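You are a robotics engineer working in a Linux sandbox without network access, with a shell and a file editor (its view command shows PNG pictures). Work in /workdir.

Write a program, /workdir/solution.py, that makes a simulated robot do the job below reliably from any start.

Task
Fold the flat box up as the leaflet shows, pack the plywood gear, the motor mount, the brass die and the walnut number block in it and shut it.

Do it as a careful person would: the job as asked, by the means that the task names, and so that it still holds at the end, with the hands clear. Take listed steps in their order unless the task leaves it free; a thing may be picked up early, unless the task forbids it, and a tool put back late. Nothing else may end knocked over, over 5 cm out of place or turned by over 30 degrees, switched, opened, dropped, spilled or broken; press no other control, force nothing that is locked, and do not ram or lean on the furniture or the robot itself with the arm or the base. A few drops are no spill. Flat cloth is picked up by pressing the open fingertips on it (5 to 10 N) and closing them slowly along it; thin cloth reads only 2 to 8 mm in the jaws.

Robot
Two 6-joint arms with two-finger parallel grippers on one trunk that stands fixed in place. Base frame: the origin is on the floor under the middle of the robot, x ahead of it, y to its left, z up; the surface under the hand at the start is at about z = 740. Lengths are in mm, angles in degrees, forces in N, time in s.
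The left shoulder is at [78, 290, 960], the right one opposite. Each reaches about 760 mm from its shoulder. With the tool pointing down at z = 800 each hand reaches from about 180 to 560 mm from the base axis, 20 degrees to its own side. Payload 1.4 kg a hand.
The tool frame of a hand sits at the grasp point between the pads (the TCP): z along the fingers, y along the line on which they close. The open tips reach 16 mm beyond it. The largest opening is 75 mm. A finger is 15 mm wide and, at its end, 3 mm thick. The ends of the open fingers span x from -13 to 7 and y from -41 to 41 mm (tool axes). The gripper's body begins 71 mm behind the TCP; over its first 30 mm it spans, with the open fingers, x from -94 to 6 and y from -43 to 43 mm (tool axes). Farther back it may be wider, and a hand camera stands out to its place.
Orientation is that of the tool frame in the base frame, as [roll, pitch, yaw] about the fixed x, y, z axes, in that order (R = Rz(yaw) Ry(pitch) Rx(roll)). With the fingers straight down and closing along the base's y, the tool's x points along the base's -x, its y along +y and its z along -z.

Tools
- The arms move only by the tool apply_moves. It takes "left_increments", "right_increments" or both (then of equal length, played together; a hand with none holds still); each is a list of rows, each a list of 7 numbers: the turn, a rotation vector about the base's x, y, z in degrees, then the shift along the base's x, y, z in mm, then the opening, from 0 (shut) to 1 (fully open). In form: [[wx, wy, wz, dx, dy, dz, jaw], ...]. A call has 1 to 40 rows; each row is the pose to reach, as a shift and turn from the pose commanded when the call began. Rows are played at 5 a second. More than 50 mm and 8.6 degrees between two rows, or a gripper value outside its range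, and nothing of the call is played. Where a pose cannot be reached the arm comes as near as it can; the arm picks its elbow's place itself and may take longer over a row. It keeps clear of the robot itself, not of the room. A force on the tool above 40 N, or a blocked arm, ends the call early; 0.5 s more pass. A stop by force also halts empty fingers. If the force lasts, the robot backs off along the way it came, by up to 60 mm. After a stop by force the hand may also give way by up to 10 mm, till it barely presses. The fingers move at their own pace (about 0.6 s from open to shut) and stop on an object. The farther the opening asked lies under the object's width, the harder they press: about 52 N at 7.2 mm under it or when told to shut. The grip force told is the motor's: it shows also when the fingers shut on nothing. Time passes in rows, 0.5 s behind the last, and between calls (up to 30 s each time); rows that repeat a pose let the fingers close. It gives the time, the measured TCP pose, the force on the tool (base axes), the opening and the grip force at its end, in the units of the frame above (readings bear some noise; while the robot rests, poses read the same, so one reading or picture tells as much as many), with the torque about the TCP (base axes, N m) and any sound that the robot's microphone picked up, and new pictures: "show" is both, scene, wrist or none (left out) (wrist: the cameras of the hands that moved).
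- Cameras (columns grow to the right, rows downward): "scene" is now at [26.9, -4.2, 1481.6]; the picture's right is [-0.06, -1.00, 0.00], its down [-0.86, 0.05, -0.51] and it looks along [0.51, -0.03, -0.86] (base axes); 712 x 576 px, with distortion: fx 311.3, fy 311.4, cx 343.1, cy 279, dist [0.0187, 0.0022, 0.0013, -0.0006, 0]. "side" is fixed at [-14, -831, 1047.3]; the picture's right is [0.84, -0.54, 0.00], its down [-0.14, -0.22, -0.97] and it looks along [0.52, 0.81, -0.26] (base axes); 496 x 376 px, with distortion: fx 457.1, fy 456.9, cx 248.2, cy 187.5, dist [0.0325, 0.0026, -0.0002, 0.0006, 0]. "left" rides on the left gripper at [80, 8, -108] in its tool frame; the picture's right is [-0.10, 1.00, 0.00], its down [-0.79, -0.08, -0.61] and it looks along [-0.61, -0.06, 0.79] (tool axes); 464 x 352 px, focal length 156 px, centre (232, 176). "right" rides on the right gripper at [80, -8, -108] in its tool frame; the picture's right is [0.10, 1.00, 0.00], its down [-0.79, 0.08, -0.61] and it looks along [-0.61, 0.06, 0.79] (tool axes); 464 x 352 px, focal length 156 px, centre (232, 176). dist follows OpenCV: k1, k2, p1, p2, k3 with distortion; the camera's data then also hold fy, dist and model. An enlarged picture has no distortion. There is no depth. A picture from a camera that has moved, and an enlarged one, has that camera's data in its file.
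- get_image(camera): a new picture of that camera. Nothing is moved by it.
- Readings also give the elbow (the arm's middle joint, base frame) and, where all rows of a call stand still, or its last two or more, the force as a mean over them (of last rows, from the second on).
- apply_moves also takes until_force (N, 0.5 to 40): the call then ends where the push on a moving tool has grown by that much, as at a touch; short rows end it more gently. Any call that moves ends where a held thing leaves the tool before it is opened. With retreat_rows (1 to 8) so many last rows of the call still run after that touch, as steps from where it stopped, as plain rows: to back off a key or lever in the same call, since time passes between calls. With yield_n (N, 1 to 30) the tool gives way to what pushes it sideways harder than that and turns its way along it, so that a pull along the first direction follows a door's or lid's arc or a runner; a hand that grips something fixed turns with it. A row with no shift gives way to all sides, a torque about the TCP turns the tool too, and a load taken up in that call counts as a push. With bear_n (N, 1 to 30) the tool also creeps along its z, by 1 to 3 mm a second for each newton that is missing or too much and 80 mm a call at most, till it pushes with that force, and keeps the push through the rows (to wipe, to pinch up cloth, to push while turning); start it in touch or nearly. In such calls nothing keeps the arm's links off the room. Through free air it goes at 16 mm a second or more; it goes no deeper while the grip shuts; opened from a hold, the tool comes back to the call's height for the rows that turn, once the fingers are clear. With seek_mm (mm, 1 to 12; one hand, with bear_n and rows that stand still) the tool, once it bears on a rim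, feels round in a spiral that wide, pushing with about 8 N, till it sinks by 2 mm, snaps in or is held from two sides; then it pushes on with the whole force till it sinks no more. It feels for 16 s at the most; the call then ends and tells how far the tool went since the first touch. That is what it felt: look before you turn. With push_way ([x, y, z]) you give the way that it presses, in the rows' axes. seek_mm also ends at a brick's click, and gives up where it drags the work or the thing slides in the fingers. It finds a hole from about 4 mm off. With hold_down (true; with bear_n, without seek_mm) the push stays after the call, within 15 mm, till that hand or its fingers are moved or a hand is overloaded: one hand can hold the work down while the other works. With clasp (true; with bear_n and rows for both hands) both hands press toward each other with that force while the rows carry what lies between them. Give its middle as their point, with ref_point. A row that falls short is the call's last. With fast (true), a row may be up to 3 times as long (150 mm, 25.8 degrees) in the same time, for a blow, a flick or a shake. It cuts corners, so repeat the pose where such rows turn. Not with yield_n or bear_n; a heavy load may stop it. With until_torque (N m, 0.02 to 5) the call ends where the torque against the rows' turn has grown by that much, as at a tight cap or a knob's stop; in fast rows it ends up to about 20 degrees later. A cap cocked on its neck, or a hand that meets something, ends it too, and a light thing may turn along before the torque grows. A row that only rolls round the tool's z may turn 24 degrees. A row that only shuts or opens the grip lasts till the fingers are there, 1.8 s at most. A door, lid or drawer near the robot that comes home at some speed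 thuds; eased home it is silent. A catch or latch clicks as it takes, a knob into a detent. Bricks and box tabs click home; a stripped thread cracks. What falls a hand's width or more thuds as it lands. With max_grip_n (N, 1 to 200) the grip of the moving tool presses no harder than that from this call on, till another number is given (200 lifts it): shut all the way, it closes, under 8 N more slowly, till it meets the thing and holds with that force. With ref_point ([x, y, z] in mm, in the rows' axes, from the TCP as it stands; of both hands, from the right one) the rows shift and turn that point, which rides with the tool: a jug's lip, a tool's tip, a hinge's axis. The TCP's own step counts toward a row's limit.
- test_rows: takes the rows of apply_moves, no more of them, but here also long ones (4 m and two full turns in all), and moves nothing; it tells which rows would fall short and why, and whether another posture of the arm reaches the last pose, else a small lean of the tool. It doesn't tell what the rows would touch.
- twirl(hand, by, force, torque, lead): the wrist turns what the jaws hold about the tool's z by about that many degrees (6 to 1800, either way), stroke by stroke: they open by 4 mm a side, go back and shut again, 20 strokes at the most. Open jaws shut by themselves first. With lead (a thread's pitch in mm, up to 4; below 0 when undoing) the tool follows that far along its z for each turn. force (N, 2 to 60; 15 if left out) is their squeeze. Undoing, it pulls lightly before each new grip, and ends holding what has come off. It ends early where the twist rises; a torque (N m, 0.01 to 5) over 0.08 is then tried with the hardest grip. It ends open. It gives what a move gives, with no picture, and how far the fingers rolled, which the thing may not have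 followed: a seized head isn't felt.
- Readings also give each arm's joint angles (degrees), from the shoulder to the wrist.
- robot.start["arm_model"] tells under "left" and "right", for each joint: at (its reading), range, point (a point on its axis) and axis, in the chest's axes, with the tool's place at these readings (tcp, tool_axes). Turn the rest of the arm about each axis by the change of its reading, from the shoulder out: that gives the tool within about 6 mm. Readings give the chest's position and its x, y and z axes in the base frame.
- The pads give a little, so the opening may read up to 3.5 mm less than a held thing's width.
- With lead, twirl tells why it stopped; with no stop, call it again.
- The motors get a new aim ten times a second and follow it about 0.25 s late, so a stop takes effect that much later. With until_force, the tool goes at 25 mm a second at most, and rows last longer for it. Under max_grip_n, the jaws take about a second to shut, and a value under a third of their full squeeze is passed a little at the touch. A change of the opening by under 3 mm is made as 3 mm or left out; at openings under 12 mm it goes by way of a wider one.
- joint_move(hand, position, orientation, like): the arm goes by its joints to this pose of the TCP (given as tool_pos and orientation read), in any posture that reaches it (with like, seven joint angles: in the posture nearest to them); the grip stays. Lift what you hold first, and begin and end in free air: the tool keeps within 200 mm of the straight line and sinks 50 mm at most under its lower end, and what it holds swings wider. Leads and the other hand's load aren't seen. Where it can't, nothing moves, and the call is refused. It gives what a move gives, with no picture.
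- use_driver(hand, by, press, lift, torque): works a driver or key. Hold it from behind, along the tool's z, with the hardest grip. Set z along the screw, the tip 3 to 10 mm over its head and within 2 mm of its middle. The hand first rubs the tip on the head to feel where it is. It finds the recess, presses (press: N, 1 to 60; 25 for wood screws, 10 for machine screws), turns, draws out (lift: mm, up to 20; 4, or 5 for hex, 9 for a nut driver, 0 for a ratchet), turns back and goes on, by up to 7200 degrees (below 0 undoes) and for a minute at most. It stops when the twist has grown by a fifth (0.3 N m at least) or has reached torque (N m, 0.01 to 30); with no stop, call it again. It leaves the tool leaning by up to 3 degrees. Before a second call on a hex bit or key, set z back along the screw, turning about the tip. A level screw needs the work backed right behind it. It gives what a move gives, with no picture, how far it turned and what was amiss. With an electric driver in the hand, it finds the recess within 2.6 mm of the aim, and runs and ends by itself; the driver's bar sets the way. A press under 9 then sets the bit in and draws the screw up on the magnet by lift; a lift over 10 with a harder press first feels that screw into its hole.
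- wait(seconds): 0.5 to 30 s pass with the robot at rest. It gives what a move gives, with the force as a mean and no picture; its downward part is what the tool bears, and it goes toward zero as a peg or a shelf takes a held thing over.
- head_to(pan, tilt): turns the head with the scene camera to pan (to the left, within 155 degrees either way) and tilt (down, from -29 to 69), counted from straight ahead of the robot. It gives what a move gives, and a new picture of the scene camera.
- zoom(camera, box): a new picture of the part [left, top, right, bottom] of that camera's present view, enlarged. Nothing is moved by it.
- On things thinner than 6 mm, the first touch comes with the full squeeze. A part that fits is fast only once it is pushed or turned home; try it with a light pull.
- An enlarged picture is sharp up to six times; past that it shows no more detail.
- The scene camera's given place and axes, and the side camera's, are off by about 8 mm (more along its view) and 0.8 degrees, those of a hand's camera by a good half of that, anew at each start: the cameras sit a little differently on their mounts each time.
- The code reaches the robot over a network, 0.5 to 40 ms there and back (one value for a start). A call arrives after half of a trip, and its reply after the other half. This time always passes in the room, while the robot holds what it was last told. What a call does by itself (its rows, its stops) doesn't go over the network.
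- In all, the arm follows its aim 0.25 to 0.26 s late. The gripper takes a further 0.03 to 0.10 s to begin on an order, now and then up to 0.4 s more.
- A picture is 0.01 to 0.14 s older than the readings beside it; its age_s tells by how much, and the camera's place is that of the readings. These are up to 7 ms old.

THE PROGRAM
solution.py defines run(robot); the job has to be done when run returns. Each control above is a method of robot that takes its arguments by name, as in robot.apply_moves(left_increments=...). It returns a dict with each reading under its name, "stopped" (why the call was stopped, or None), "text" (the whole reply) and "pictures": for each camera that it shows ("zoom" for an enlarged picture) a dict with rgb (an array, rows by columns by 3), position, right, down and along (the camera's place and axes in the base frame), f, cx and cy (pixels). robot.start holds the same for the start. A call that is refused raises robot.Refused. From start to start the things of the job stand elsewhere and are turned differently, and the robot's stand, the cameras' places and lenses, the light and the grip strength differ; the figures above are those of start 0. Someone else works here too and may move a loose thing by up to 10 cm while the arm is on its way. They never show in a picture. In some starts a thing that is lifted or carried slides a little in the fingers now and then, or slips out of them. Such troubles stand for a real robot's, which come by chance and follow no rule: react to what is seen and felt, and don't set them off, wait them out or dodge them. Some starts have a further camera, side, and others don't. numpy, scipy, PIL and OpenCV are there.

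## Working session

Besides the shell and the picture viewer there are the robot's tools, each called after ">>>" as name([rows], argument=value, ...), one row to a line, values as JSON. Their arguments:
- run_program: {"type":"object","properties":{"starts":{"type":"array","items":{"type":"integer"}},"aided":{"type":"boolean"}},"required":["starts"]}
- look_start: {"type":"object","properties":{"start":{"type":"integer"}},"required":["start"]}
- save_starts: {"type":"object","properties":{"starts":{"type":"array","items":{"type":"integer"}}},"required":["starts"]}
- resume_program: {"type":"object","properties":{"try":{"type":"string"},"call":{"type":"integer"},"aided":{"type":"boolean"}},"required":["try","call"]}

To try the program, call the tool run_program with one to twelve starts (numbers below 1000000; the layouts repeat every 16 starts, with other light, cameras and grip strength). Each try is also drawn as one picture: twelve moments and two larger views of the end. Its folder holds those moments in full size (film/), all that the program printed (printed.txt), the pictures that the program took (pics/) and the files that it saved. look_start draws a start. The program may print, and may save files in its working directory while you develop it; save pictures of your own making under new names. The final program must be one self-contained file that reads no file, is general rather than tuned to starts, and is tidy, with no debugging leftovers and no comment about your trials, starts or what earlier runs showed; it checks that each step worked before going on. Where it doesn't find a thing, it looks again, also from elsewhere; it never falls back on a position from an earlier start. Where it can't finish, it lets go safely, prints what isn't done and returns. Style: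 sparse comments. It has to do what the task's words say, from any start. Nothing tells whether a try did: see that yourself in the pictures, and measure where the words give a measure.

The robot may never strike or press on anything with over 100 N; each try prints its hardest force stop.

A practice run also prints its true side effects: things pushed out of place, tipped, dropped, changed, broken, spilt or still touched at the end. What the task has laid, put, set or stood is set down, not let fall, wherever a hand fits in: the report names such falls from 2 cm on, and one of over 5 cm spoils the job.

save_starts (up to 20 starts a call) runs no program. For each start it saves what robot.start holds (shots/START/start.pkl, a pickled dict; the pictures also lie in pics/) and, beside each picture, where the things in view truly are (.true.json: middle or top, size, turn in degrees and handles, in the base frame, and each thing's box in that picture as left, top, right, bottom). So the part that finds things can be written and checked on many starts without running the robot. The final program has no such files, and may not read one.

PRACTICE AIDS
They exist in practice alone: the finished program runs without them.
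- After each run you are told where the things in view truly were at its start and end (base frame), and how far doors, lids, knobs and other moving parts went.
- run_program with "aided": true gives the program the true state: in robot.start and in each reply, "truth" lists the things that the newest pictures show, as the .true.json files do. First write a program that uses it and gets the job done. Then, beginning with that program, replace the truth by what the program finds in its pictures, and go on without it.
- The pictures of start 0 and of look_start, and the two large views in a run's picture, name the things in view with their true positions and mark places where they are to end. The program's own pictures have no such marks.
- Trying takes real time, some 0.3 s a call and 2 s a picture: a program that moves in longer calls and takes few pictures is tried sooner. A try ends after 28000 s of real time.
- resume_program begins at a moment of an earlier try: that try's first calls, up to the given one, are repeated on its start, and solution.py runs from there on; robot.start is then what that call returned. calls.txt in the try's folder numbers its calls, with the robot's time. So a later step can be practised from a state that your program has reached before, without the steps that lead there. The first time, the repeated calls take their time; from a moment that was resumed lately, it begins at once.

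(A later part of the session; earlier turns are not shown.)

>>> run_program(starts=[32,33,34,35,36,37,38,39,40,41,42,43], aided=true)

```text
start 32: the program ran to its end; ended at 1618 s after 597 calls; force stops 2, the hardest at 46 N; side effects: none; picture: runs/076_start32/film.png
truly, at the start (base frame, mm): flat box middle [368.0, -81.0, 741.0], turned 158.0 degrees; plywood gear middle [698.0, 20.0, 749.0], turned 1.0 degrees; flat box inside top [368.0, -83.0, 743.0], turned 158.0 degrees; motor mount middle [769.0, -110.0, 748.0], turned 160.0 degrees; brass die middle [742.0, 139.0, 748.0], turned -130.0 degrees; walnut number block middle [573.0, 48.0, 749.0], turned 91.0 degrees; flat box back wall middle [328.0, -181.0, 741.0], turned to -0.0 degrees (shut 90.0, open 0.0); flat box lid middle [290.0, -275.0, 741.0], turned to 0.0 degrees (shut 90.0, open 0.0); flat box left back ear middle [432.0, -222.0, 741.0], turned to 0.0 degrees (shut 90.0, open 0.0); flat box left lid wing middle [383.0, -316.0, 741.0], turned to 0.0 degrees (shut 90.0, open 0.0); flat box right back ear middle [225.0, -138.0, 741.0], turned to 0.0 degrees (shut 90.0, open 0.0); flat box right front ear middle [305.0, 60.0, 741.0], turned to -0.0 degrees (shut 90.0, open 0.0); flat box left side middle [472.0, -123.0, 741.0], turned to 0.0 degrees (shut 90.0, open 0.0); flat box right lid wing middle [195.0, -240.0, 741.0], turned to 0.0 degrees (shut 90.0, open 0.0); flat box inner wall middle [430.0, 71.0, 741.0], turned to -0.0 degrees (shut 90.0, open 0.0); flat box wall top middle [419.0, 45.0, 741.0], turned to -0.0 degrees (shut 90.0, open 0.0)
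truly, at the end (base frame, mm): flat box middle [416.0, 25.0, 741.0], turned 153.0 degrees; plywood gear middle [373.0, 0.0, 752.0], turned -50.0 degrees; flat box inside top [415.0, 24.0, 743.0], turned 153.0 degrees; motor mount middle [458.0, 29.0, 751.0], turned -116.0 degrees; brass die middle [430.0, -23.0, 751.0], turned 113.0 degrees; walnut number block middle [396.0, 60.0, 752.0], turned -117.0 degrees; flat box lid flap middle [298.0, -205.0, 845.0], turned to 81.3 degrees (shut 90.0, open 0.0); box leaflet middle [484.0, -421.0, 873.0], turned -144.0 degrees; flat box left lid wing middle [403.0, -184.0, 808.0], turned to 84.7 degrees (shut 90.0, open 0.0); flat box lid middle [326.0, -152.0, 790.0], turned to 14.3 degrees (shut 90.0, open 0.0); flat box right front ear middle [400.0, 121.0, 768.0], turned to 89.8 degrees (shut 90.0, open 0.0); flat box wall top middle [452.0, 95.0, 793.0], turned to 77.1 degrees (shut 90.0, open 0.0); flat box right lid wing middle [251.0, -107.0, 808.0], turned to 74.5 degrees (shut 90.0, open 0.0); flat box front wall middle [453.0, 98.0, 767.0], turned to 89.6 degrees (shut 90.0, open 0.0); flat box inner wall middle [450.0, 92.0, 769.0], turned to 101.9 degrees (shut 90.0, open 0.0); carriage middle [594.0, 233.0, 754.0], turned -124.0 degrees
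truly, parts that move: flat box back wall turns from 90 (shut) to 0 (open) degrees: -0 at the start, -0.8 to 90.9 on the way, 13.8 at the end; flat box lid turns from 90 (shut) to 0 (open) degrees: 0 at the start, -0.3 to 41.2 on the way, 14.3 at the end; flat box left back ear turns from 90 (shut) to 0 (open) degrees: 0 at the start, -11.2 to 146.6 on the way, 81.9 at the end; flat box left lid wing turns from 90 (shut) to 0 (open) degrees: 0 at the start, 0 to 142.9 on the way, 84.7 at the end; flat box right back ear turns from 90 (shut) to 0 (open) degrees: 0 at the start, -5.4 to 146.4 on the way, 85.1 at the end; flat box right front ear turns from 90 (shut) to 0 (open) degrees: -0 at the start, -5.4 to 148.5 on the way, 89.8 at the end; flat box left side turns from 90 (shut) to 0 (open) degrees: 0 at the start, 0 to 141.4 on the way, 88.6 at the end; flat box right lid wing turns from 90 (shut) to 0 (open) degrees: 0 at the start, 0 to 139 on the way, 74.5 at the end
trouble there is no place where the hands can get at the box

start 33: the program ran to its end; ended at 1812 s after 780 calls; force stops 1, the hardest at 40 N; side effects: none; picture: runs/076_start33/film.png
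truly, at the start (base frame, mm): flat box middle [308.0, 12.0, 741.0], turned 148.0 degrees; plywood gear middle [253.0, 311.0, 749.0], turned 123.0 degrees; flat box inside top [307.0, 10.0, 743.0], turned 148.0 degrees; motor mount middle [359.0, 331.0, 748.0], turned 83.0 degrees; brass die middle [296.0, 526.0, 748.0], turned 19.0 degrees; walnut number block middle [382.0, 502.0, 749.0], turned 118.0 degrees; flat box right side middle [213.0, 71.0, 741.0], turned to 0.0 degrees (shut 90.0, open 0.0); flat box back wall middle [251.0, -79.0, 741.0], turned to -0.0 degrees (shut 90.0, open 0.0); flat box front wall middle [365.0, 102.0, 741.0], turned to -0.0 degrees (shut 90.0, open 0.0); flat box right back ear middle [156.0, -19.0, 741.0], turned to 0.0 degrees (shut 90.0, open 0.0); flat box right front ear middle [270.0, 162.0, 741.0], turned to -0.0 degrees (shut 90.0, open 0.0); flat box wall top middle [380.0, 127.0, 741.0], turned to -0.0 degrees (shut 90.0, open 0.0); flat box left side middle [403.0, -48.0, 741.0], turned to -0.0 degrees (shut 90.0, open 0.0); flat box inner wall middle [396.0, 151.0, 741.0], turned to -0.0 degrees (shut 90.0, open 0.0); flat box left back ear middle [346.0, -138.0, 741.0], turned to 0.0 degrees (shut 90.0, open 0.0); flat box left front ear middle [460.0, 43.0, 741.0], turned to -0.0 degrees (shut 90.0, open 0.0)
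truly, at the end (base frame, mm): flat box middle [432.0, 145.0, 741.0], turned -177.0 degrees; plywood gear middle [379.0, 164.0, 752.0], turned -31.0 degrees; flat box inside top [432.0, 143.0, 743.0], turned -177.0 degrees; motor mount middle [444.0, 177.0, 751.0], turned 18.0 degrees; brass die middle [386.0, 98.0, 751.0], turned -124.0 degrees; walnut number block middle [458.0, 104.0, 752.0], turned 11.0 degrees; flat box wall top middle [428.0, 223.0, 793.0], turned to 77.3 degrees (shut 90.0, open 0.0); flat box right front ear middle [370.0, 220.0, 768.0], turned to 89.6 degrees (shut 90.0, open 0.0); flat box front wall middle [427.0, 226.0, 767.0], turned to 89.6 degrees (shut 90.0, open 0.0); flat box inner wall middle [428.0, 219.0, 769.0], turned to 101.7 degrees (shut 90.0, open 0.0); flat box left front ear middle [485.0, 226.0, 768.0], turned to 89.6 degrees (shut 90.0, open 0.0); flat box lid flap middle [444.0, -85.0, 867.0], turned to 84.8 degrees (shut 90.0, open 0.0); carriage middle [255.0, 435.0, 754.0], turned -79.0 degrees; flat box right side middle [345.0, 140.0, 767.0], turned to 88.6 degrees (shut 90.0, open 0.0); guide rod middle [445.0, -580.0, 809.0], turned -90.0 degrees; flat box left side middle [519.0, 149.0, 767.0], turned to 88.6 degrees (shut 90.0, open 0.0)
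truly, parts that move: flat box right side turns from 90 (shut) to 0 (open) degrees: 0 at the start, 0 to 135.5 on the way, 88.6 at the end; flat box back wall turns from 90 (shut) to 0 (open) degrees: -0 at the start, -0.3 to 90.9 on the way, 2.9 at the end; flat box front wall turns from 90 (shut) to 0 (open) degrees: -0 at the start, -0.2 to 91.7 on the way, 89.6 at the end; flat box right back ear turns from 90 (shut) to 0 (open) degrees: 0 at the start, -2.2 to 143.5 on the way, 82.7 at the end; flat box right front ear turns from 90 (shut) to 0 (open) degrees: -0 at the start, -2.2 to 148.3 on the way, 89.6 at the end; flat box wall top turns from 90 (shut) to 0 (open) degrees: -0 at the start, -0.1 to 79.5 on the way, 77.3 at the end; flat box left side turns from 90 (shut) to 0 (open) degrees: -0 at the start, -0 to 135.4 on the way, 88.6 at the end; flat box inner wall turns from 90 (shut) to 0 (open) degrees: -0 at the start, -0 to 124.8 on the way, 101.7 at the end
finished

start 34: the program ran to its end; ended at 1160 s after 531 calls; force stops 1, the hardest at 40 N; side effects: none; picture: runs/076_start34/film.png
truly, at the start (base frame, mm): flat box middle [268.0, -203.0, 741.0], turned 160.0 degrees; plywood gear middle [465.0, -12.0, 749.0], turned -94.0 degrees; flat box inside top [267.0, -205.0, 743.0], turned 160.0 degrees; motor mount middle [577.0, 38.0, 748.0], turned 51.0 degrees; brass die middle [614.0, 110.0, 748.0], turned -97.0 degrees; walnut number block middle [670.0, 26.0, 749.0], turned -101.0 degrees; flat box front wall middle [305.0, -103.0, 741.0], turned to -0.0 degrees (shut 90.0, open 0.0); flat box wall top middle [315.0, -76.0, 741.0], turned to -0.0 degrees (shut 90.0, open 0.0); flat box inner wall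 middle [325.0, -49.0, 741.0], turned to -0.0 degrees (shut 90.0, open 0.0); flat box left front ear middle [410.0, -141.0, 741.0], turned to -0.0 degrees (shut 90.0, open 0.0); flat box left side middle [373.0, -242.0, 741.0], turned to 0.0 degrees (shut 90.0, open 0.0); flat box right front ear middle [200.0, -64.0, 741.0], turned to -0.0 degrees (shut 90.0, open 0.0); flat box right side middle [163.0, -164.0, 741.0], turned to 0.0 degrees (shut 90.0, open 0.0); flat box back wall middle [231.0, -304.0, 741.0], turned to -0.0 degrees (shut 90.0, open 0.0); flat box left back ear middle [336.0, -342.0, 741.0], turned to 0.0 degrees (shut 90.0, open 0.0); flat box lid middle [196.0, -400.0, 741.0], turned to 0.0 degrees (shut 90.0, open 0.0)
truly, at the end (base frame, mm): flat box middle [398.0, -9.0, 741.0], turned 163.0 degrees; plywood gear middle [558.0, -108.0, 749.0], turned -149.0 degrees; flat box inside top [397.0, -11.0, 743.0], turned 163.0 degrees; motor mount middle [298.0, -613.0, 748.0], turned -19.0 degrees; brass die middle [614.0, 110.0, 748.0], turned -97.0 degrees; walnut number block middle [423.0, 140.0, 749.0], turned -165.0 degrees; flat box lid flap middle [316.0, -282.0, 804.0], turned to 69.5 degrees (shut 90.0, open 0.0); flat box left lid wing middle [419.0, -231.0, 788.0], turned to 83.8 degrees (shut 90.0, open 0.0); box leaflet middle [525.0, -403.0, 873.0], turned -127.0 degrees; flat box lid middle [338.0, -207.0, 768.0], turned to -1.4 degrees (shut 90.0, open 0.0); flat box right lid wing middle [257.0, -182.0, 788.0], turned to 82.3 degrees (shut 90.0, open 0.0); carriage middle [523.0, 163.0, 754.0], turned -124.0 degrees; flat box wall top middle [420.0, 66.0, 793.0], turned to 79.2 degrees (shut 90.0, open 0.0); flat box left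 back ear middle [430.0, -105.0, 768.0], turned to 82.6 degrees (shut 90.0, open 0.0); flat box back wall middle [367.0, -111.0, 747.0], turned to 12.8 degrees (shut 90.0, open 0.0); flat box front wall middle [421.0, 69.0, 767.0], turned to 89.5 degrees (shut 90.0, open 0.0)
truly, parts that move: flat box front wall turns from 90 (shut) to 0 (open) degrees: -0 at the start, -0.2 to 91.2 on the way, 89.5 at the end; flat box wall top turns from 90 (shut) to 0 (open) degrees: -0 at the start, -0.1 to 80 on the way, 79.2 at the end; flat box inner wall turns from 90 (shut) to 0 (open) degrees: -0 at the start, -0 to 110.5 on the way, 99.8 at the end; flat box left front ear turns from 90 (shut) to 0 (open) degrees: -0 at the start, -11.1 to 147.3 on the way, 89.6 at the end; flat box left side turns from 90 (shut) to 0 (open) degrees: 0 at the start, 0 to 141.5 on the way, 88.7 at the end; flat box right front ear turns from 90 (shut) to 0 (open) degrees: -0 at the start, -9.3 to 146.9 on the way, 89.6 at the end; flat box right side turns from 90 (shut) to 0 (open) degrees: 0 at the start, 0 to 140.6 on the way, 89.8 at the end; flat box back wall turns from 90 (shut) to 0 (open) degrees: -0 at the start, -0.2 to 44.6 on the way, 12.8 at the end
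trouble there is no place where the hands can get at the box

start 35: the program ran to its end; ended at 948 s after 423 calls; force stops 2, the hardest at 40 N; side effects: none; picture: runs/076_start35/film.png
truly, at the start (base frame, mm): flat box middle [339.0, -207.0, 741.0], turned 147.0 degrees; plywood gear middle [324.0, 53.0, 749.0], turned 179.0 degrees; flat box inside top [338.0, -208.0, 743.0], turned 147.0 degrees; motor mount middle [415.0, 25.0, 748.0], turned -49.0 degrees; brass die middle [557.0, -60.0, 748.0], turned -3.0 degrees; walnut number block middle [527.0, 32.0, 749.0], turned 70.0 degrees; flat box back wall middle [280.0, -296.0, 741.0], turned to -0.0 degrees (shut 90.0, open 0.0); flat box right side middle [245.0, -145.0, 741.0], turned to 0.0 degrees (shut 90.0, open 0.0); flat box left side middle [433.0, -268.0, 741.0], turned to 0.0 degrees (shut 90.0, open 0.0); flat box right back ear middle [187.0, -234.0, 741.0], turned to 0.0 degrees (shut 90.0, open 0.0); flat box left back ear middle [374.0, -357.0, 741.0], turned to 0.0 degrees (shut 90.0, open 0.0); flat box front wall middle [398.0, -117.0, 741.0], turned to -0.0 degrees (shut 90.0, open 0.0); flat box wall top middle [414.0, -93.0, 741.0], turned to -0.0 degrees (shut 90.0, open 0.0); flat box lid middle [224.0, -382.0, 741.0], turned to 0.0 degrees (shut 90.0, open 0.0); flat box right front ear middle [305.0, -55.0, 741.0], turned to -0.0 degrees (shut 90.0, open 0.0); flat box left front ear middle [492.0, -178.0, 741.0], turned to -0.0 degrees (shut 90.0, open 0.0)
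truly, at the end (base frame, mm): flat box middle [369.0, -107.0, 741.0], turned 156.0 degrees; plywood gear middle [261.0, -13.0, 749.0], turned -82.0 degrees; flat box inside top [368.0, -108.0, 743.0], turned 156.0 degrees; motor mount middle [256.0, -591.0, 748.0], turned -122.0 degrees; brass die middle [575.0, -145.0, 748.0], turned -44.0 degrees; walnut number block middle [572.0, 98.0, 749.0], turned 58.0 degrees; box leaflet middle [525.0, -443.0, 873.0], turned -128.0 degrees; flat box left lid wing middle [375.0, -342.0, 742.0], turned to 0.2 degrees (shut 90.0, open 0.0); flat box left back ear middle [393.0, -208.0, 771.0], turned to 81.3 degrees (shut 90.0, open 0.0); flat box lid middle [284.0, -298.0, 742.0], turned to -0.1 degrees (shut 90.0, open 0.0); flat box back wall middle [325.0, -205.0, 742.0], turned to 0.1 degrees (shut 90.0, open 0.0); flat box lid flap middle [244.0, -387.0, 742.0], turned to 0.1 degrees (shut 90.0, open 0.0); flat box right back ear middle [280.0, -155.0, 771.0], turned to 85.0 degrees (shut 90.0, open 0.0); flat box left side middle [452.0, -144.0, 767.0], turned to 80.3 degrees (shut 90.0, open 0.0); flat box right lid wing middle [190.0, -260.0, 742.0], turned to 0.2 degrees (shut 90.0, open 0.0); flat box right side middle [287.0, -70.0, 767.0], turned to 82.0 degrees (shut 90.0, open 0.0)
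truly, parts that move: flat box back wall turns from 90 (shut) to 0 (open) degrees: -0 at the start, -0.1 to 0.3 on the way, 0.1 at the end; flat box right side turns from 90 (shut) to 0 (open) degrees: 0 at the start, 0 to 138 on the way, 82 at the end; flat box left side turns from 90 (shut) to 0 (open) degrees: 0 at the start, 0 to 135.5 on the way, 80.3 at the end; flat box right back ear turns from 90 (shut) to 0 (open) degrees: 0 at the start, -7 to 146.8 on the way, 85 at the end; flat box left back ear turns from 90 (shut) to 0 (open) degrees: 0 at the start, -2.2 to 144.4 on the way, 81.3 at the end; flat box front wall turns from 90 (shut) to 0 (open) degrees: -0 at the start, -0.2 to 92.6 on the way, 52.6 at the end; flat box wall top turns from 90 (shut) to 0 (open) degrees: -0 at the start, -0.2 to 58.6 on the way, 33 at the end; flat box lid turns from 90 (shut) to 0 (open) degrees: 0 at the start, -0.1 to 0 on the way, -0.1 at the end
trouble there is no place where the hands can get at the box

start 36: the program ran to its end; ended at 1200 s after 564 calls; force stops 0; side effects: none; picture: runs/076_start36/film.png
truly, at the start (base frame, mm): flat box middle [263.0, -170.0, 741.0], turned 140.0 degrees; plywood gear middle [624.0, -113.0, 749.0], turned 99.0 degrees; flat box inside top [262.0, -171.0, 743.0], turned 140.0 degrees; motor mount middle [544.0, 0.0, 748.0], turned -147.0 degrees; brass die middle [555.0, -229.0, 748.0], turned -13.0 degrees; walnut number block middle [715.0, -1.0, 749.0], turned 55.0 degrees; flat box right front ear middle [246.0, -16.0, 741.0], turned to -0.0 degrees (shut 90.0, open 0.0); flat box inner wall middle [368.0, -44.0, 741.0], turned to -0.0 degrees (shut 90.0, open 0.0); flat box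 wall top middle [350.0, -66.0, 741.0], turned to -0.0 degrees (shut 90.0, open 0.0); flat box front wall middle [332.0, -88.0, 741.0], turned to -0.0 degrees (shut 90.0, open 0.0); flat box right side middle [177.0, -98.0, 741.0], turned to -0.0 degrees (shut 90.0, open 0.0); flat box left side middle [349.0, -242.0, 741.0], turned to 0.0 degrees (shut 90.0, open 0.0); flat box back wall middle [194.0, -252.0, 741.0], turned to -0.0 degrees (shut 90.0, open 0.0); flat box left front ear middle [418.0, -159.0, 741.0], turned to -0.0 degrees (shut 90.0, open 0.0); flat box left back ear middle [280.0, -324.0, 741.0], turned to 0.0 degrees (shut 90.0, open 0.0); carriage middle [523.0, 92.0, 754.0], turned -124.0 degrees
truly, at the end (base frame, mm): flat box middle [348.0, -170.0, 741.0], turned 177.0 degrees; plywood gear middle [383.0, -210.0, 752.0], turned -84.0 degrees; flat box inside top [348.0, -172.0, 743.0], turned 177.0 degrees; motor mount middle [313.0, -139.0, 751.0], turned -93.0 degrees; brass die middle [310.0, -202.0, 751.0], turned -37.0 degrees; walnut number block middle [715.0, -1.0, 749.0], turned 55.0 degrees; flat box lid flap middle [335.0, -396.0, 896.0], turned to 71.3 degrees (shut 90.0, open 0.0); flat box left lid wing middle [423.0, -342.0, 842.0], turned to 82.2 degrees (shut 90.0, open 0.0); flat box lid middle [338.0, -347.0, 826.0], turned to 0.2 degrees (shut 90.0, open 0.0); flat box right lid wing middle [254.0, -332.0, 842.0], turned to 82.9 degrees (shut 90.0, open 0.0); flat box left back ear middle [402.0, -253.0, 768.0], turned to 86.4 degrees (shut 90.0, open 0.0); flat box back wall middle [342.0, -271.0, 758.0], turned to 41.1 degrees (shut 90.0, open 0.0); flat box right back ear middle [285.0, -247.0, 768.0], turned to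 84.9 degrees (shut 90.0, open 0.0); flat box left side middle [435.0, -175.0, 767.0], turned to 88.7 degrees (shut 90.0, open 0.0); flat box right side middle [261.0, -165.0, 767.0], turned to 88.7 degrees (shut 90.0, open 0.0); box leaflet middle [538.0, -540.0, 873.0], turned -136.0 degrees
truly, parts that move: flat box right front ear turns from 90 (shut) to 0 (open) degrees: -0 at the start, -1.3 to 147 on the way, 89.6 at the end; flat box inner wall turns from 90 (shut) to 0 (open) degrees: -0 at the start, -0 to 122.6 on the way, 99.4 at the end; flat box wall top turns from 90 (shut) to 0 (open) degrees: -0 at the start, -0.1 to 80 on the way, 79.7 at the end; flat box front wall turns from 90 (shut) to 0 (open) degrees: -0 at the start, -2.9 to 92.8 on the way, 89.5 at the end; flat box right side turns from 90 (shut) to 0 (open) degrees: -0 at the start, -0 to 134.9 on the way, 88.7 at the end; flat box left side turns from 90 (shut) to 0 (open) degrees: 0 at the start, 0 to 142.8 on the way, 88.7 at the end; flat box back wall turns from 90 (shut) to 0 (open) degrees: -0 at the start, -0.3 to 54 on the way, 41.1 at the end; flat box left front ear turns from 90 (shut) to 0 (open) degrees: -0 at the start, -13.8 to 145.1 on the way, 89.6 at the end
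trouble the walnut number block can not be reached

start 37: the program ran to its end; ended at 1188 s after 539 calls; force stops 0; side effects: none; picture: runs/076_start37/film.png
truly, at the start (base frame, mm): flat box middle [392.0, -136.0, 741.0], turned 124.0 degrees; plywood gear middle [508.0, 93.0, 749.0], turned 35.0 degrees; flat box inside top [390.0, -137.0, 743.0], turned 124.0 degrees; motor mount middle [684.0, 187.0, 748.0], turned 57.0 degrees; brass die middle [739.0, 56.0, 748.0], turned -24.0 degrees; walnut number block middle [600.0, 122.0, 749.0], turned 131.0 degrees; flat box back wall middle [302.0, -195.0, 741.0], turned to -0.0 degrees (shut 90.0, open 0.0); flat box right back ear middle [241.0, -102.0, 741.0], turned to 0.0 degrees (shut 90.0, open 0.0); flat box right side middle [329.0, -43.0, 741.0], turned to 0.0 degrees (shut 90.0, open 0.0); flat box lid middle [218.0, -252.0, 741.0], turned to 0.0 degrees (shut 90.0, open 0.0); flat box right lid wing middle [159.0, -169.0, 741.0], turned to 0.0 degrees (shut 90.0, open 0.0); flat box right front ear middle [419.0, 17.0, 741.0], turned to -0.0 degrees (shut 90.0, open 0.0); flat box left back ear middle [365.0, -288.0, 741.0], turned to 0.0 degrees (shut 90.0, open 0.0); flat box left side middle [454.0, -229.0, 741.0], turned to 0.0 degrees (shut 90.0, open 0.0); flat box front wall middle [481.0, -76.0, 741.0], turned to -0.0 degrees (shut 90.0, open 0.0); carriage middle [559.0, 198.0, 754.0], turned -124.0 degrees
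truly, at the end (base frame, mm): flat box middle [405.0, 7.0, 741.0], turned 165.0 degrees; plywood gear middle [262.0, -487.0, 749.0], turned 19.0 degrees; flat box inside top [405.0, 5.0, 743.0], turned 165.0 degrees; motor mount middle [624.0, 183.0, 748.0], turned 56.0 degrees; brass die middle [659.0, 47.0, 748.0], turned -25.0 degrees; walnut number block middle [600.0, 122.0, 749.0], turned 131.0 degrees; flat box lid flap middle [331.0, -269.0, 804.0], turned to 66.7 degrees (shut 90.0, open 0.0); flat box left lid wing middle [433.0, -214.0, 788.0], turned to 84.1 degrees (shut 90.0, open 0.0); box leaflet middle [548.0, -366.0, 873.0], turned -144.0 degrees; flat box lid middle [352.0, -193.0, 768.0], turned to -1.3 degrees (shut 90.0, open 0.0); flat box right lid wing middle [271.0, -170.0, 788.0], turned to 83.3 degrees (shut 90.0, open 0.0); flat box wall top middle [426.0, 82.0, 793.0], turned to 79.0 degrees (shut 90.0, open 0.0); flat box left back ear middle [441.0, -86.0, 768.0], turned to 85.4 degrees (shut 90.0, open 0.0); flat box right front ear middle [370.0, 97.0, 767.0], turned to 89.6 degrees (shut 90.0, open 0.0); flat box back wall middle [378.0, -96.0, 747.0], turned to 12.7 degrees (shut 90.0, open 0.0); carriage middle [559.0, 198.0, 754.0], turned -124.0 degrees
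truly, parts that move: flat box back wall turns from 90 (shut) to 0 (open) degrees: -0 at the start, -0.3 to 44.3 on the way, 12.7 at the end; flat box right back ear turns from 90 (shut) to 0 (open) degrees: 0 at the start, -9.4 to 145.2 on the way, 84.3 at the end; flat box right side turns from 90 (shut) to 0 (open) degrees: 0 at the start, 0 to 140.6 on the way, 89.3 at the end; flat box lid turns from 90 (shut) to 0 (open) degrees: 0 at the start, -1.3 to 13.2 on the way, -1.3 at the end; flat box right lid wing turns from 90 (shut) to 0 (open) degrees: 0 at the start, 0 to 140.5 on the way, 83.3 at the end; flat box right front ear turns from 90 (shut) to 0 (open) degrees: -0 at the start, -9.2 to 147.1 on the way, 89.6 at the end; flat box left back ear turns from 90 (shut) to 0 (open) degrees: 0 at the start, -10.4 to 148.8 on the way, 85.4 at the end; flat box left side turns from 90 (shut) to 0 (open) degrees: 0 at the start, 0 to 141.1 on the way, 88.7 at the end
trouble there is no place where the hands can get at the box

start 38: the program ran to its end; ended at 1963 s after 738 calls; force stops 1, the hardest at 40 N; side effects: none; picture: runs/076_start38/film.png
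truly, at the start (base frame, mm): flat box middle [341.0, -128.0, 741.0], turned 126.0 degrees; plywood gear middle [436.0, 114.0, 749.0], turned -122.0 degrees; flat box inside top [340.0, -129.0, 743.0], turned 126.0 degrees; motor mount middle [688.0, 167.0, 748.0], turned 15.0 degrees; brass die middle [526.0, 166.0, 748.0], turned 120.0 degrees; walnut number block middle [611.0, 50.0, 749.0], turned 145.0 degrees; flat box right side middle [276.0, -37.0, 741.0], turned to 0.0 degrees (shut 90.0, open 0.0); flat box front wall middle [429.0, -66.0, 741.0], turned to -0.0 degrees (shut 90.0, open 0.0); flat box back wall middle [254.0, -191.0, 741.0], turned to -0.0 degrees (shut 90.0, open 0.0); flat box right front ear middle [364.0, 25.0, 741.0], turned to -0.0 degrees (shut 90.0, open 0.0); flat box right back ear middle [190.0, -99.0, 741.0], turned to 0.0 degrees (shut 90.0, open 0.0); flat box wall top middle [452.0, -49.0, 741.0], turned to -0.0 degrees (shut 90.0, open 0.0); flat box left side middle [407.0, -220.0, 741.0], turned to 0.0 degrees (shut 90.0, open 0.0); flat box inner wall middle [475.0, -33.0, 741.0], turned to -0.0 degrees (shut 90.0, open 0.0); flat box left front ear middle [494.0, -157.0, 741.0], turned to -0.0 degrees (shut 90.0, open 0.0); flat box left back ear middle [320.0, -281.0, 741.0], turned to 0.0 degrees (shut 90.0, open 0.0)
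truly, at the end (base frame, mm): flat box middle [443.0, 110.0, 741.0], turned 166.0 degrees; plywood gear middle [413.0, 140.0, 752.0], turned 95.0 degrees; flat box inside top [442.0, 108.0, 743.0], turned 166.0 degrees; motor mount middle [468.0, 66.0, 751.0], turned -103.0 degrees; brass die middle [479.0, 116.0, 751.0], turned 87.0 degrees; walnut number block middle [402.0, 72.0, 752.0], turned 168.0 degrees; box leaflet middle [551.0, -376.0, 873.0], turned -138.0 degrees; flat box lid flap middle [375.0, -169.0, 798.0], turned to 63.4 degrees (shut 90.0, open 0.0); flat box wall top middle [461.0, 186.0, 793.0], turned to 78.3 degrees (shut 90.0, open 0.0); flat box right front ear middle [405.0, 199.0, 768.0], turned to 89.6 degrees (shut 90.0, open 0.0); flat box front wall middle [462.0, 189.0, 767.0], turned to 89.6 degrees (shut 90.0, open 0.0); flat box inner wall middle [460.0, 182.0, 769.0], turned to 100.7 degrees (shut 90.0, open 0.0); flat box right side middle [358.0, 130.0, 767.0], turned to 88.6 degrees (shut 90.0, open 0.0); flat box left lid wing middle [476.0, -110.0, 780.0], turned to 83.7 degrees (shut 90.0, open 0.0); flat box left front ear middle [517.0, 172.0, 768.0], turned to 89.6 degrees (shut 90.0, open 0.0); flat box lid middle [394.0, -92.0, 760.0], turned to 12.1 degrees (shut 90.0, open 0.0)
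truly, parts that move: flat box right side turns from 90 (shut) to 0 (open) degrees: 0 at the start, 0 to 141.4 on the way, 88.6 at the end; flat box front wall turns from 90 (shut) to 0 (open) degrees: -0 at the start, -0.2 to 91.3 on the way, 89.6 at the end; flat box back wall turns from 90 (shut) to 0 (open) degrees: -0 at the start, -0.6 to 90.9 on the way, 1.2 at the end; flat box right front ear turns from 90 (shut) to 0 (open) degrees: -0 at the start, -10.9 to 147.7 on the way, 89.6 at the end; flat box right back ear turns from 90 (shut) to 0 (open) degrees: 0 at the start, -11.1 to 144.1 on the way, 83.9 at the end; flat box wall top turns from 90 (shut) to 0 (open) degrees: -0 at the start, -0.2 to 80.1 on the way, 78.3 at the end; flat box left side turns from 90 (shut) to 0 (open) degrees: 0 at the start, 0 to 138.4 on the way, 88.6 at the end; flat box inner wall turns from 90 (shut) to 0 (open) degrees: -0 at the start, -0.2 to 125 on the way, 100.7 at the end
trouble the lid does not come right

start 39: the program ran to its end; ended at 2107 s after 972 calls; force stops 2, the hardest at 44 N; side effects: slide carriage was pushed out of place; picture: runs/076_start39/film.png
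truly, at the start (base frame, mm): flat box middle [292.0, -309.0, 741.0], turned 115.0 degrees; plywood gear middle [701.0, -64.0, 749.0], turned 42.0 degrees; flat box inside top [290.0, -310.0, 743.0], turned 115.0 degrees; motor mount middle [635.0, -3.0, 748.0], turned 148.0 degrees; brass die middle [562.0, -194.0, 748.0], turned 100.0 degrees; walnut number block middle [604.0, -102.0, 749.0], turned -57.0 degrees; flat box front wall middle [389.0, -264.0, 741.0], turned to -0.0 degrees (shut 90.0, open 0.0); flat box wall top middle [415.0, -252.0, 741.0], turned to -0.0 degrees (shut 90.0, open 0.0); flat box inner wall middle [441.0, -241.0, 741.0], turned to -0.0 degrees (shut 90.0, open 0.0); flat box right front ear middle [342.0, -163.0, 741.0], turned to -0.0 degrees (shut 90.0, open 0.0); flat box right side middle [245.0, -207.0, 741.0], turned to 0.0 degrees (shut 90.0, open 0.0); flat box left front ear middle [436.0, -366.0, 741.0], turned to -0.0 degrees (shut 90.0, open 0.0); flat box left side middle [338.0, -411.0, 741.0], turned to 0.0 degrees (shut 90.0, open 0.0); flat box back wall middle [194.0, -354.0, 741.0], turned to -0.0 degrees (shut 90.0, open 0.0); flat box right back ear middle [148.0, -252.0, 741.0], turned to 0.0 degrees (shut 90.0, open 0.0); flat box left back ear middle [241.0, -456.0, 741.0], turned to 0.0 degrees (shut 90.0, open 0.0)
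truly, at the end (base frame, mm): flat box middle [436.0, 21.0, 741.0], turned -179.0 degrees; plywood gear middle [397.0, 46.0, 752.0], turned -144.0 degrees; flat box inside top [436.0, 19.0, 743.0], turned -179.0 degrees; motor mount middle [400.0, -18.0, 751.0], turned 93.0 degrees; brass die middle [471.0, -16.0, 751.0], turned 69.0 degrees; walnut number block middle [470.0, 42.0, 752.0], turned -180.0 degrees; flat box lid flap middle [439.0, -180.0, 907.0], turned to 83.3 degrees (shut 90.0, open 0.0); flat box right lid wing middle [351.0, -137.0, 846.0], turned to 74.4 degrees (shut 90.0, open 0.0); flat box lid middle [439.0, -149.0, 832.0], turned to 16.8 degrees (shut 90.0, open 0.0); flat box left lid wing middle [523.0, -134.0, 847.0], turned to 82.5 degrees (shut 90.0, open 0.0); box leaflet middle [606.0, -465.0, 873.0], turned -142.0 degrees; flat box back wall middle [437.0, -82.0, 756.0], turned to 35.7 degrees (shut 90.0, open 0.0); flat box right back ear middle [378.0, -60.0, 768.0], turned to 87.7 degrees (shut 90.0, open 0.0); flat box left back ear middle [496.0, -59.0, 768.0], turned to 85.4 degrees (shut 90.0, open 0.0); flat box right side middle [349.0, 19.0, 767.0], turned to 88.6 degrees (shut 90.0, open 0.0); flat box wall top middle [434.0, 99.0, 793.0], turned to 80.1 degrees (shut 90.0, open 0.0)
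truly, parts that move: flat box front wall turns from 90 (shut) to 0 (open) degrees: -0 at the start, -1.8 to 92.9 on the way, 89.5 at the end; flat box wall top turns from 90 (shut) to 0 (open) degrees: -0 at the start, -0 to 96.8 on the way, 80.1 at the end; flat box inner wall turns from 90 (shut) to 0 (open) degrees: -0 at the start, -1.6 to 109.7 on the way, 99 at the end; flat box right front ear turns from 90 (shut) to 0 (open) degrees: -0 at the start, -1.5 to 149.6 on the way, 89.9 at the end; flat box right side turns from 90 (shut) to 0 (open) degrees: 0 at the start, 0 to 135 on the way, 88.6 at the end; flat box left front ear turns from 90 (shut) to 0 (open) degrees: -0 at the start, -11.6 to 145.2 on the way, 89.6 at the end; flat box left side turns from 90 (shut) to 0 (open) degrees: 0 at the start, 0 to 141.7 on the way, 88.7 at the end; flat box back wall turns from 90 (shut) to 0 (open) degrees: -0 at the start, -0.3 to 91 on the way, 35.7 at the end
finished

start 40: the program ran to its end; ended at 724 s after 311 calls; force stops 0; side effects: none; picture: runs/076_start40/film.png
truly, at the start (base frame, mm): flat box middle [261.0, 62.0, 741.0], turned -172.0 degrees; plywood gear middle [343.0, 376.0, 749.0], turned -27.0 degrees; flat box inside top [262.0, 61.0, 743.0], turned -172.0 degrees; motor mount middle [551.0, 526.0, 748.0], turned 84.0 degrees; brass die middle [356.0, 568.0, 748.0], turned -124.0 degrees; walnut number block middle [534.0, 392.0, 749.0], turned -13.0 degrees; flat box back wall middle [276.0, -44.0, 741.0], turned to -0.0 degrees (shut 90.0, open 0.0); flat box left side middle [372.0, 77.0, 741.0], turned to 0.0 degrees (shut 90.0, open 0.0); flat box right side middle [150.0, 47.0, 741.0], turned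 to -0.0 degrees (shut 90.0, open 0.0); flat box front wall middle [247.0, 169.0, 741.0], turned to -0.0 degrees (shut 90.0, open 0.0); flat box left back ear middle [387.0, -28.0, 741.0], turned to 0.0 degrees (shut 90.0, open 0.0); flat box right back ear middle [165.0, -59.0, 741.0], turned to 0.0 degrees (shut 90.0, open 0.0); flat box wall top middle [243.0, 197.0, 741.0], turned to -0.0 degrees (shut 90.0, open 0.0); flat box left front ear middle [358.0, 184.0, 741.0], turned to -0.0 degrees (shut 90.0, open 0.0); flat box right front ear middle [136.0, 154.0, 741.0], turned to -0.0 degrees (shut 90.0, open 0.0); flat box inner wall middle [239.0, 225.0, 741.0], turned to -0.0 degrees (shut 90.0, open 0.0)
truly, at the end (base frame, mm): flat box middle [388.0, -73.0, 741.0], turned 171.0 degrees; plywood gear middle [343.0, 376.0, 749.0], turned -27.0 degrees; flat box inside top [388.0, -75.0, 743.0], turned 171.0 degrees; motor mount middle [551.0, 526.0, 748.0], turned 84.0 degrees; brass die middle [356.0, 568.0, 748.0], turned -124.0 degrees; walnut number block middle [534.0, 392.0, 749.0], turned -13.0 degrees; flat box lid middle [355.0, -280.0, 742.0], turned to -0.1 degrees (shut 90.0, open 0.0); flat box lid flap middle [340.0, -376.0, 741.0], turned to 0.0 degrees (shut 90.0, open 0.0); flat box left lid wing middle [455.0, -299.0, 742.0], turned to 0.1 degrees (shut 90.0, open 0.0); guide rod middle [445.0, -530.0, 809.0], turned -90.0 degrees; flat box left back ear middle [437.0, -163.0, 771.0], turned to 84.7 degrees (shut 90.0, open 0.0); flat box right lid wing middle [255.0, -267.0, 742.0], turned to 0.2 degrees (shut 90.0, open 0.0); flat box back wall middle [371.0, -179.0, 742.0], turned to 0.1 degrees (shut 90.0, open 0.0); flat box right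 back ear middle [314.0, -143.0, 771.0], turned to 84.8 degrees (shut 90.0, open 0.0); carriage middle [255.0, 485.0, 754.0], turned -79.0 degrees; lead screw middle [445.0, -585.0, 816.0], turned -90.0 degrees
truly, parts that move: flat box back wall turns from 90 (shut) to 0 (open) degrees: -0 at the start, -0.1 to 0.4 on the way, 0.1 at the end; flat box left side turns from 90 (shut) to 0 (open) degrees: 0 at the start, 0 to 137.5 on the way, 81.8 at the end; flat box right side turns from 90 (shut) to 0 (open) degrees: -0 at the start, -0 to 135.3 on the way, 80.3 at the end; flat box front wall turns from 90 (shut) to 0 (open) degrees: -0 at the start, -0.2 to 92.6 on the way, 53.2 at the end; flat box left back ear turns from 90 (shut) to 0 (open) degrees: 0 at the start, -5.9 to 146.4 on the way, 84.7 at the end; flat box right back ear turns from 90 (shut) to 0 (open) degrees: 0 at the start, -2 to 146.3 on the way, 84.8 at the end; flat box wall top turns from 90 (shut) to 0 (open) degrees: -0 at the start, -0.1 to 59 on the way, 33.3 at the end; flat box left front ear turns from 90 (shut) to 0 (open) degrees: -0 at the start, -5.9 to 144.7 on the way, 84 at the end
trouble there is no place where the hands can get at the box

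start 41: the program ran to its end; ended at 472 s after 220 calls; force stops 8, the hardest at 40 N; side effects: none; picture: runs/076_start41/film.png
truly, at the start (base frame, mm): flat box middle [325.0, -293.0, 741.0], turned 150.0 degrees; plywood gear middle [581.0, -71.0, 749.0], turned -157.0 degrees; flat box inside top [324.0, -294.0, 743.0], turned 150.0 degrees; motor mount middle [381.0, 7.0, 748.0], turned 97.0 degrees; brass die middle [502.0, -111.0, 748.0], turned -49.0 degrees; walnut number block middle [472.0, -35.0, 749.0], turned 153.0 degrees; flat box left side middle [422.0, -348.0, 741.0], turned to 0.0 degrees (shut 90.0, open 0.0); flat box back wall middle [272.0, -386.0, 741.0], turned to -0.0 degrees (shut 90.0, open 0.0); flat box front wall middle [378.0, -199.0, 741.0], turned to -0.0 degrees (shut 90.0, open 0.0); flat box right side middle [227.0, -237.0, 741.0], turned to 0.0 degrees (shut 90.0, open 0.0); flat box wall top middle [392.0, -174.0, 741.0], turned to -0.0 degrees (shut 90.0, open 0.0); flat box left back ear middle [370.0, -441.0, 741.0], turned to 0.0 degrees (shut 90.0, open 0.0); flat box left front ear middle [475.0, -254.0, 741.0], turned to -0.0 degrees (shut 90.0, open 0.0); flat box right back ear middle [175.0, -330.0, 741.0], turned to 0.0 degrees (shut 90.0, open 0.0); flat box right front ear middle [280.0, -144.0, 741.0], turned to -0.0 degrees (shut 90.0, open 0.0); flat box inner wall middle [406.0, -150.0, 741.0], turned to -0.0 degrees (shut 90.0, open 0.0)
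truly, at the end (base frame, mm): flat box middle [325.0, -293.0, 741.0], turned 150.0 degrees; plywood gear middle [581.0, -71.0, 749.0], turned -157.0 degrees; flat box inside top [324.0, -294.0, 743.0], turned 150.0 degrees; motor mount middle [381.0, 7.0, 748.0], turned 97.0 degrees; brass die middle [502.0, -111.0, 748.0], turned -49.0 degrees; walnut number block middle [472.0, -35.0, 749.0], turned 153.0 degrees; flat box left side middle [422.0, -348.0, 741.0], turned to 0.0 degrees (shut 90.0, open 0.0); flat box left back ear middle [370.0, -441.0, 741.0], turned to 0.0 degrees (shut 90.0, open 0.0); flat box back wall middle [272.0, -386.0, 741.0], turned to -0.0 degrees (shut 90.0, open 0.0); flat box left front ear middle [475.0, -254.0, 741.0], turned to -0.0 degrees (shut 90.0, open 0.0); flat box front wall middle [378.0, -199.0, 741.0], turned to -0.0 degrees (shut 90.0, open 0.0); box leaflet middle [529.0, -495.0, 873.0], turned -122.0 degrees; flat box wall top middle [392.0, -174.0, 741.0], turned to -0.0 degrees (shut 90.0, open 0.0); flat box right side middle [227.0, -237.0, 741.0], turned to 0.0 degrees (shut 90.0, open 0.0); flat box inner wall middle [406.0, -150.0, 741.0], turned to -0.0 degrees (shut 90.0, open 0.0); flat box right back ear middle [175.0, -330.0, 741.0], turned to 0.0 degrees (shut 90.0, open 0.0)
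truly, parts that move: flat box left side turns from 90 (shut) to 0 (open) degrees: 0 at the start, 0 to 0 on the way, 0 at the end; flat box back wall turns from 90 (shut) to 0 (open) degrees: -0 at the start, -0 to -0 on the way, -0 at the end; flat box front wall turns from 90 (shut) to 0 (open) degrees: -0 at the start, -0 to -0 on the way, -0 at the end; flat box right side turns from 90 (shut) to 0 (open) degrees: 0 at the start, 0 to 0 on the way, 0 at the end; flat box wall top turns from 90 (shut) to 0 (open) degrees: -0 at the start, -0 to -0 on the way, -0 at the end; flat box left back ear turns from 90 (shut) to 0 (open) degrees: 0 at the start, 0 to 0 on the way, 0 at the end; flat box left front ear turns from 90 (shut) to 0 (open) degrees: -0 at the start, -0 to -0 on the way, -0 at the end; flat box right back ear turns from 90 (shut) to 0 (open) degrees: 0 at the start, 0 to 0 on the way, 0 at the end
trouble the arms keep being stopped

start 42: the program ran to its end; ended at 1847 s after 824 calls; force stops 3, the hardest at 43 N; side effects: none; picture: runs/076_start42/film.png
truly, at the start (base frame, mm): flat box middle [323.0, -173.0, 741.0], turned 138.0 degrees; plywood gear middle [554.0, 11.0, 749.0], turned 29.0 degrees; flat box inside top [322.0, -174.0, 743.0], turned 138.0 degrees; motor mount middle [667.0, -63.0, 748.0], turned 62.0 degrees; brass die middle [580.0, -116.0, 748.0], turned 37.0 degrees; walnut number block middle [675.0, 75.0, 749.0], turned 173.0 degrees; flat box left side middle [406.0, -248.0, 741.0], turned to 0.0 degrees (shut 90.0, open 0.0); flat box back wall middle [251.0, -253.0, 741.0], turned to -0.0 degrees (shut 90.0, open 0.0); flat box right front ear middle [311.0, -18.0, 741.0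], turned to -0.0 degrees (shut 90.0, open 0.0); flat box left back ear middle [335.0, -327.0, 741.0], turned to 0.0 degrees (shut 90.0, open 0.0); flat box front wall middle [395.0, -93.0, 741.0], turned to -0.0 degrees (shut 90.0, open 0.0); flat box right side middle [239.0, -98.0, 741.0], turned to 0.0 degrees (shut 90.0, open 0.0); flat box left front ear middle [478.0, -168.0, 741.0], turned to -0.0 degrees (shut 90.0, open 0.0); flat box wall top middle [414.0, -71.0, 741.0], turned to -0.0 degrees (shut 90.0, open 0.0); flat box right back ear middle [168.0, -178.0, 741.0], turned to 0.0 degrees (shut 90.0, open 0.0); flat box lid middle [183.0, -329.0, 741.0], turned to 0.0 degrees (shut 90.0, open 0.0)
truly, at the end (base frame, mm): flat box middle [445.0, 83.0, 741.0], turned 157.0 degrees; plywood gear middle [490.0, 95.0, 752.0], turned 23.0 degrees; flat box inside top [445.0, 82.0, 743.0], turned 157.0 degrees; motor mount middle [459.0, 27.0, 751.0], turned -24.0 degrees; brass die middle [421.0, 121.0, 751.0], turned 35.0 degrees; walnut number block middle [404.0, 65.0, 752.0], turned 157.0 degrees; box leaflet middle [476.0, -488.0, 873.0], turned -139.0 degrees; flat box lid flap middle [382.0, -66.0, 928.0], turned to 81.8 degrees (shut 90.0, open 0.0); flat box right front ear middle [423.0, 178.0, 768.0], turned to 89.6 degrees (shut 90.0, open 0.0); flat box wall top middle [476.0, 155.0, 793.0], turned to 78.9 degrees (shut 90.0, open 0.0); flat box left lid wing middle [471.0, -72.0, 858.0], turned to 83.5 degrees (shut 90.0, open 0.0); flat box front wall middle [478.0, 158.0, 767.0], turned to 89.6 degrees (shut 90.0, open 0.0); flat box lid middle [387.0, -54.0, 847.0], turned to 21.7 degrees (shut 90.0, open 0.0); flat box inner wall middle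 [475.0, 152.0, 769.0], turned to 100.2 degrees (shut 90.0, open 0.0); flat box right side middle [365.0, 117.0, 767.0], turned to 88.7 degrees (shut 90.0, open 0.0); carriage middle [527.0, 194.0, 754.0], turned -142.0 degrees
truly, parts that move: flat box left side turns from 90 (shut) to 0 (open) degrees: 0 at the start, 0 to 142.1 on the way, 88.7 at the end; flat box back wall turns from 90 (shut) to 0 (open) degrees: -0 at the start, -0.5 to 90.6 on the way, 88 at the end; flat box right front ear turns from 90 (shut) to 0 (open) degrees: -0 at the start, -4.1 to 147.5 on the way, 89.6 at the end; flat box left back ear turns from 90 (shut) to 0 (open) degrees: 0 at the start, -12.5 to 140.2 on the way, 89.4 at the end; flat box front wall turns from 90 (shut) to 0 (open) degrees: -0 at the start, -0.3 to 91.7 on the way, 89.6 at the end; flat box right side turns from 90 (shut) to 0 (open) degrees: 0 at the start, 0 to 137.5 on the way, 88.7 at the end; flat box left front ear turns from 90 (shut) to 0 (open) degrees: -0 at the start, -12.3 to 147.1 on the way, 89.6 at the end; flat box wall top turns from 90 (shut) to 0 (open) degrees: -0 at the start, -0.1 to 80 on the way, 78.9 at the end
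finished

start 43: the program ran to its end; ended at 1168 s after 546 calls; force stops 0; side effects: none; picture: runs/076_start43/film.png
truly, at the start (base frame, mm): flat box middle [455.0, -164.0, 741.0], turned 149.0 degrees; plywood gear middle [494.0, 286.0, 749.0], turned -112.0 degrees; flat box inside top [454.0, -166.0, 743.0], turned 149.0 degrees; motor mount middle [550.0, 135.0, 748.0], turned -143.0 degrees; brass die middle [316.0, 102.0, 748.0], turned 78.0 degrees; walnut number block middle [585.0, 235.0, 749.0], turned -119.0 degrees; carriage middle [355.0, 285.0, 754.0], turned -79.0 degrees; flat box right side middle [359.0, -106.0, 741.0], turned to 0.0 degrees (shut 90.0, open 0.0); flat box right back ear middle [303.0, -197.0, 741.0], turned to 0.0 degrees (shut 90.0, open 0.0); flat box right front ear middle [415.0, -14.0, 741.0], turned to -0.0 degrees (shut 90.0, open 0.0); flat box right lid wing middle [257.0, -292.0, 741.0], turned to 0.0 degrees (shut 90.0, open 0.0); flat box back wall middle [399.0, -256.0, 741.0], turned to -0.0 degrees (shut 90.0, open 0.0); flat box front wall middle [511.0, -73.0, 741.0], turned to -0.0 degrees (shut 90.0, open 0.0); flat box wall top middle [526.0, -48.0, 741.0], turned to -0.0 degrees (shut 90.0, open 0.0); flat box inner wall middle [541.0, -24.0, 741.0], turned to -0.0 degrees (shut 90.0, open 0.0); flat box lid middle [346.0, -343.0, 741.0], turned to 0.0 degrees (shut 90.0, open 0.0)
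truly, at the end (base frame, mm): flat box middle [383.0, -83.0, 741.0], turned 166.0 degrees; plywood gear middle [342.0, -114.0, 752.0], turned -154.0 degrees; flat box inside top [383.0, -85.0, 743.0], turned 166.0 degrees; motor mount middle [420.0, -70.0, 751.0], turned 165.0 degrees; brass die middle [351.0, -56.0, 751.0], turned -114.0 degrees; walnut number block middle [404.0, -132.0, 752.0], turned 165.0 degrees; carriage middle [355.0, 285.0, 754.0], turned -79.0 degrees; flat box left back ear middle [421.0, -173.0, 767.0], turned to 90.0 degrees (shut 90.0, open 0.0); flat box back wall middle [364.0, -162.0, 767.0], turned to 90.5 degrees (shut 90.0, open 0.0); flat box right back ear middle [308.0, -145.0, 767.0], turned to 90.0 degrees (shut 90.0, open 0.0); flat box lid middle [382.0, -87.0, 789.0], turned to 92.0 degrees (shut 90.0, open 0.0); flat box left lid wing middle [463.0, -104.0, 769.0], turned to 88.0 degrees (shut 90.0, open 0.0); flat box left side middle [468.0, -103.0, 767.0], turned to 89.5 degrees (shut 90.0, open 0.0); flat box right lid wing middle [302.0, -66.0, 769.0], turned to 88.0 degrees (shut 90.0, open 0.0); flat box right side middle [299.0, -63.0, 767.0], turned to 89.5 degrees (shut 90.0, open 0.0); flat box wall top middle [402.0, -7.0, 793.0], turned to 79.6 degrees (shut 90.0, open 0.0)
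truly, parts that move: flat box right side turns from 90 (shut) to 0 (open) degrees: 0 at the start, 0 to 135.6 on the way, 89.5 at the end; flat box right back ear turns from 90 (shut) to 0 (open) degrees: 0 at the start, -2.4 to 147.1 on the way, 90 at the end; flat box right front ear turns from 90 (shut) to 0 (open) degrees: -0 at the start, -2.4 to 146.5 on the way, 89.6 at the end; flat box right lid wing turns from 90 (shut) to 0 (open) degrees: 0 at the start, 0 to 138.2 on the way, 88 at the end; flat box back wall turns from 90 (shut) to 0 (open) degrees: -0 at the start, -0.2 to 90.5 on the way, 90.5 at the end; flat box front wall turns from 90 (shut) to 0 (open) degrees: -0 at the start, -0.1 to 91.9 on the way, 89.5 at the end; flat box wall top turns from 90 (shut) to 0 (open) degrees: -0 at the start, -0.1 to 80.1 on the way, 79.6 at the end; flat box inner wall turns from 90 (shut) to 0 (open) degrees: -0 at the start, -0 to 121.9 on the way, 99.4 at the end
finished
```

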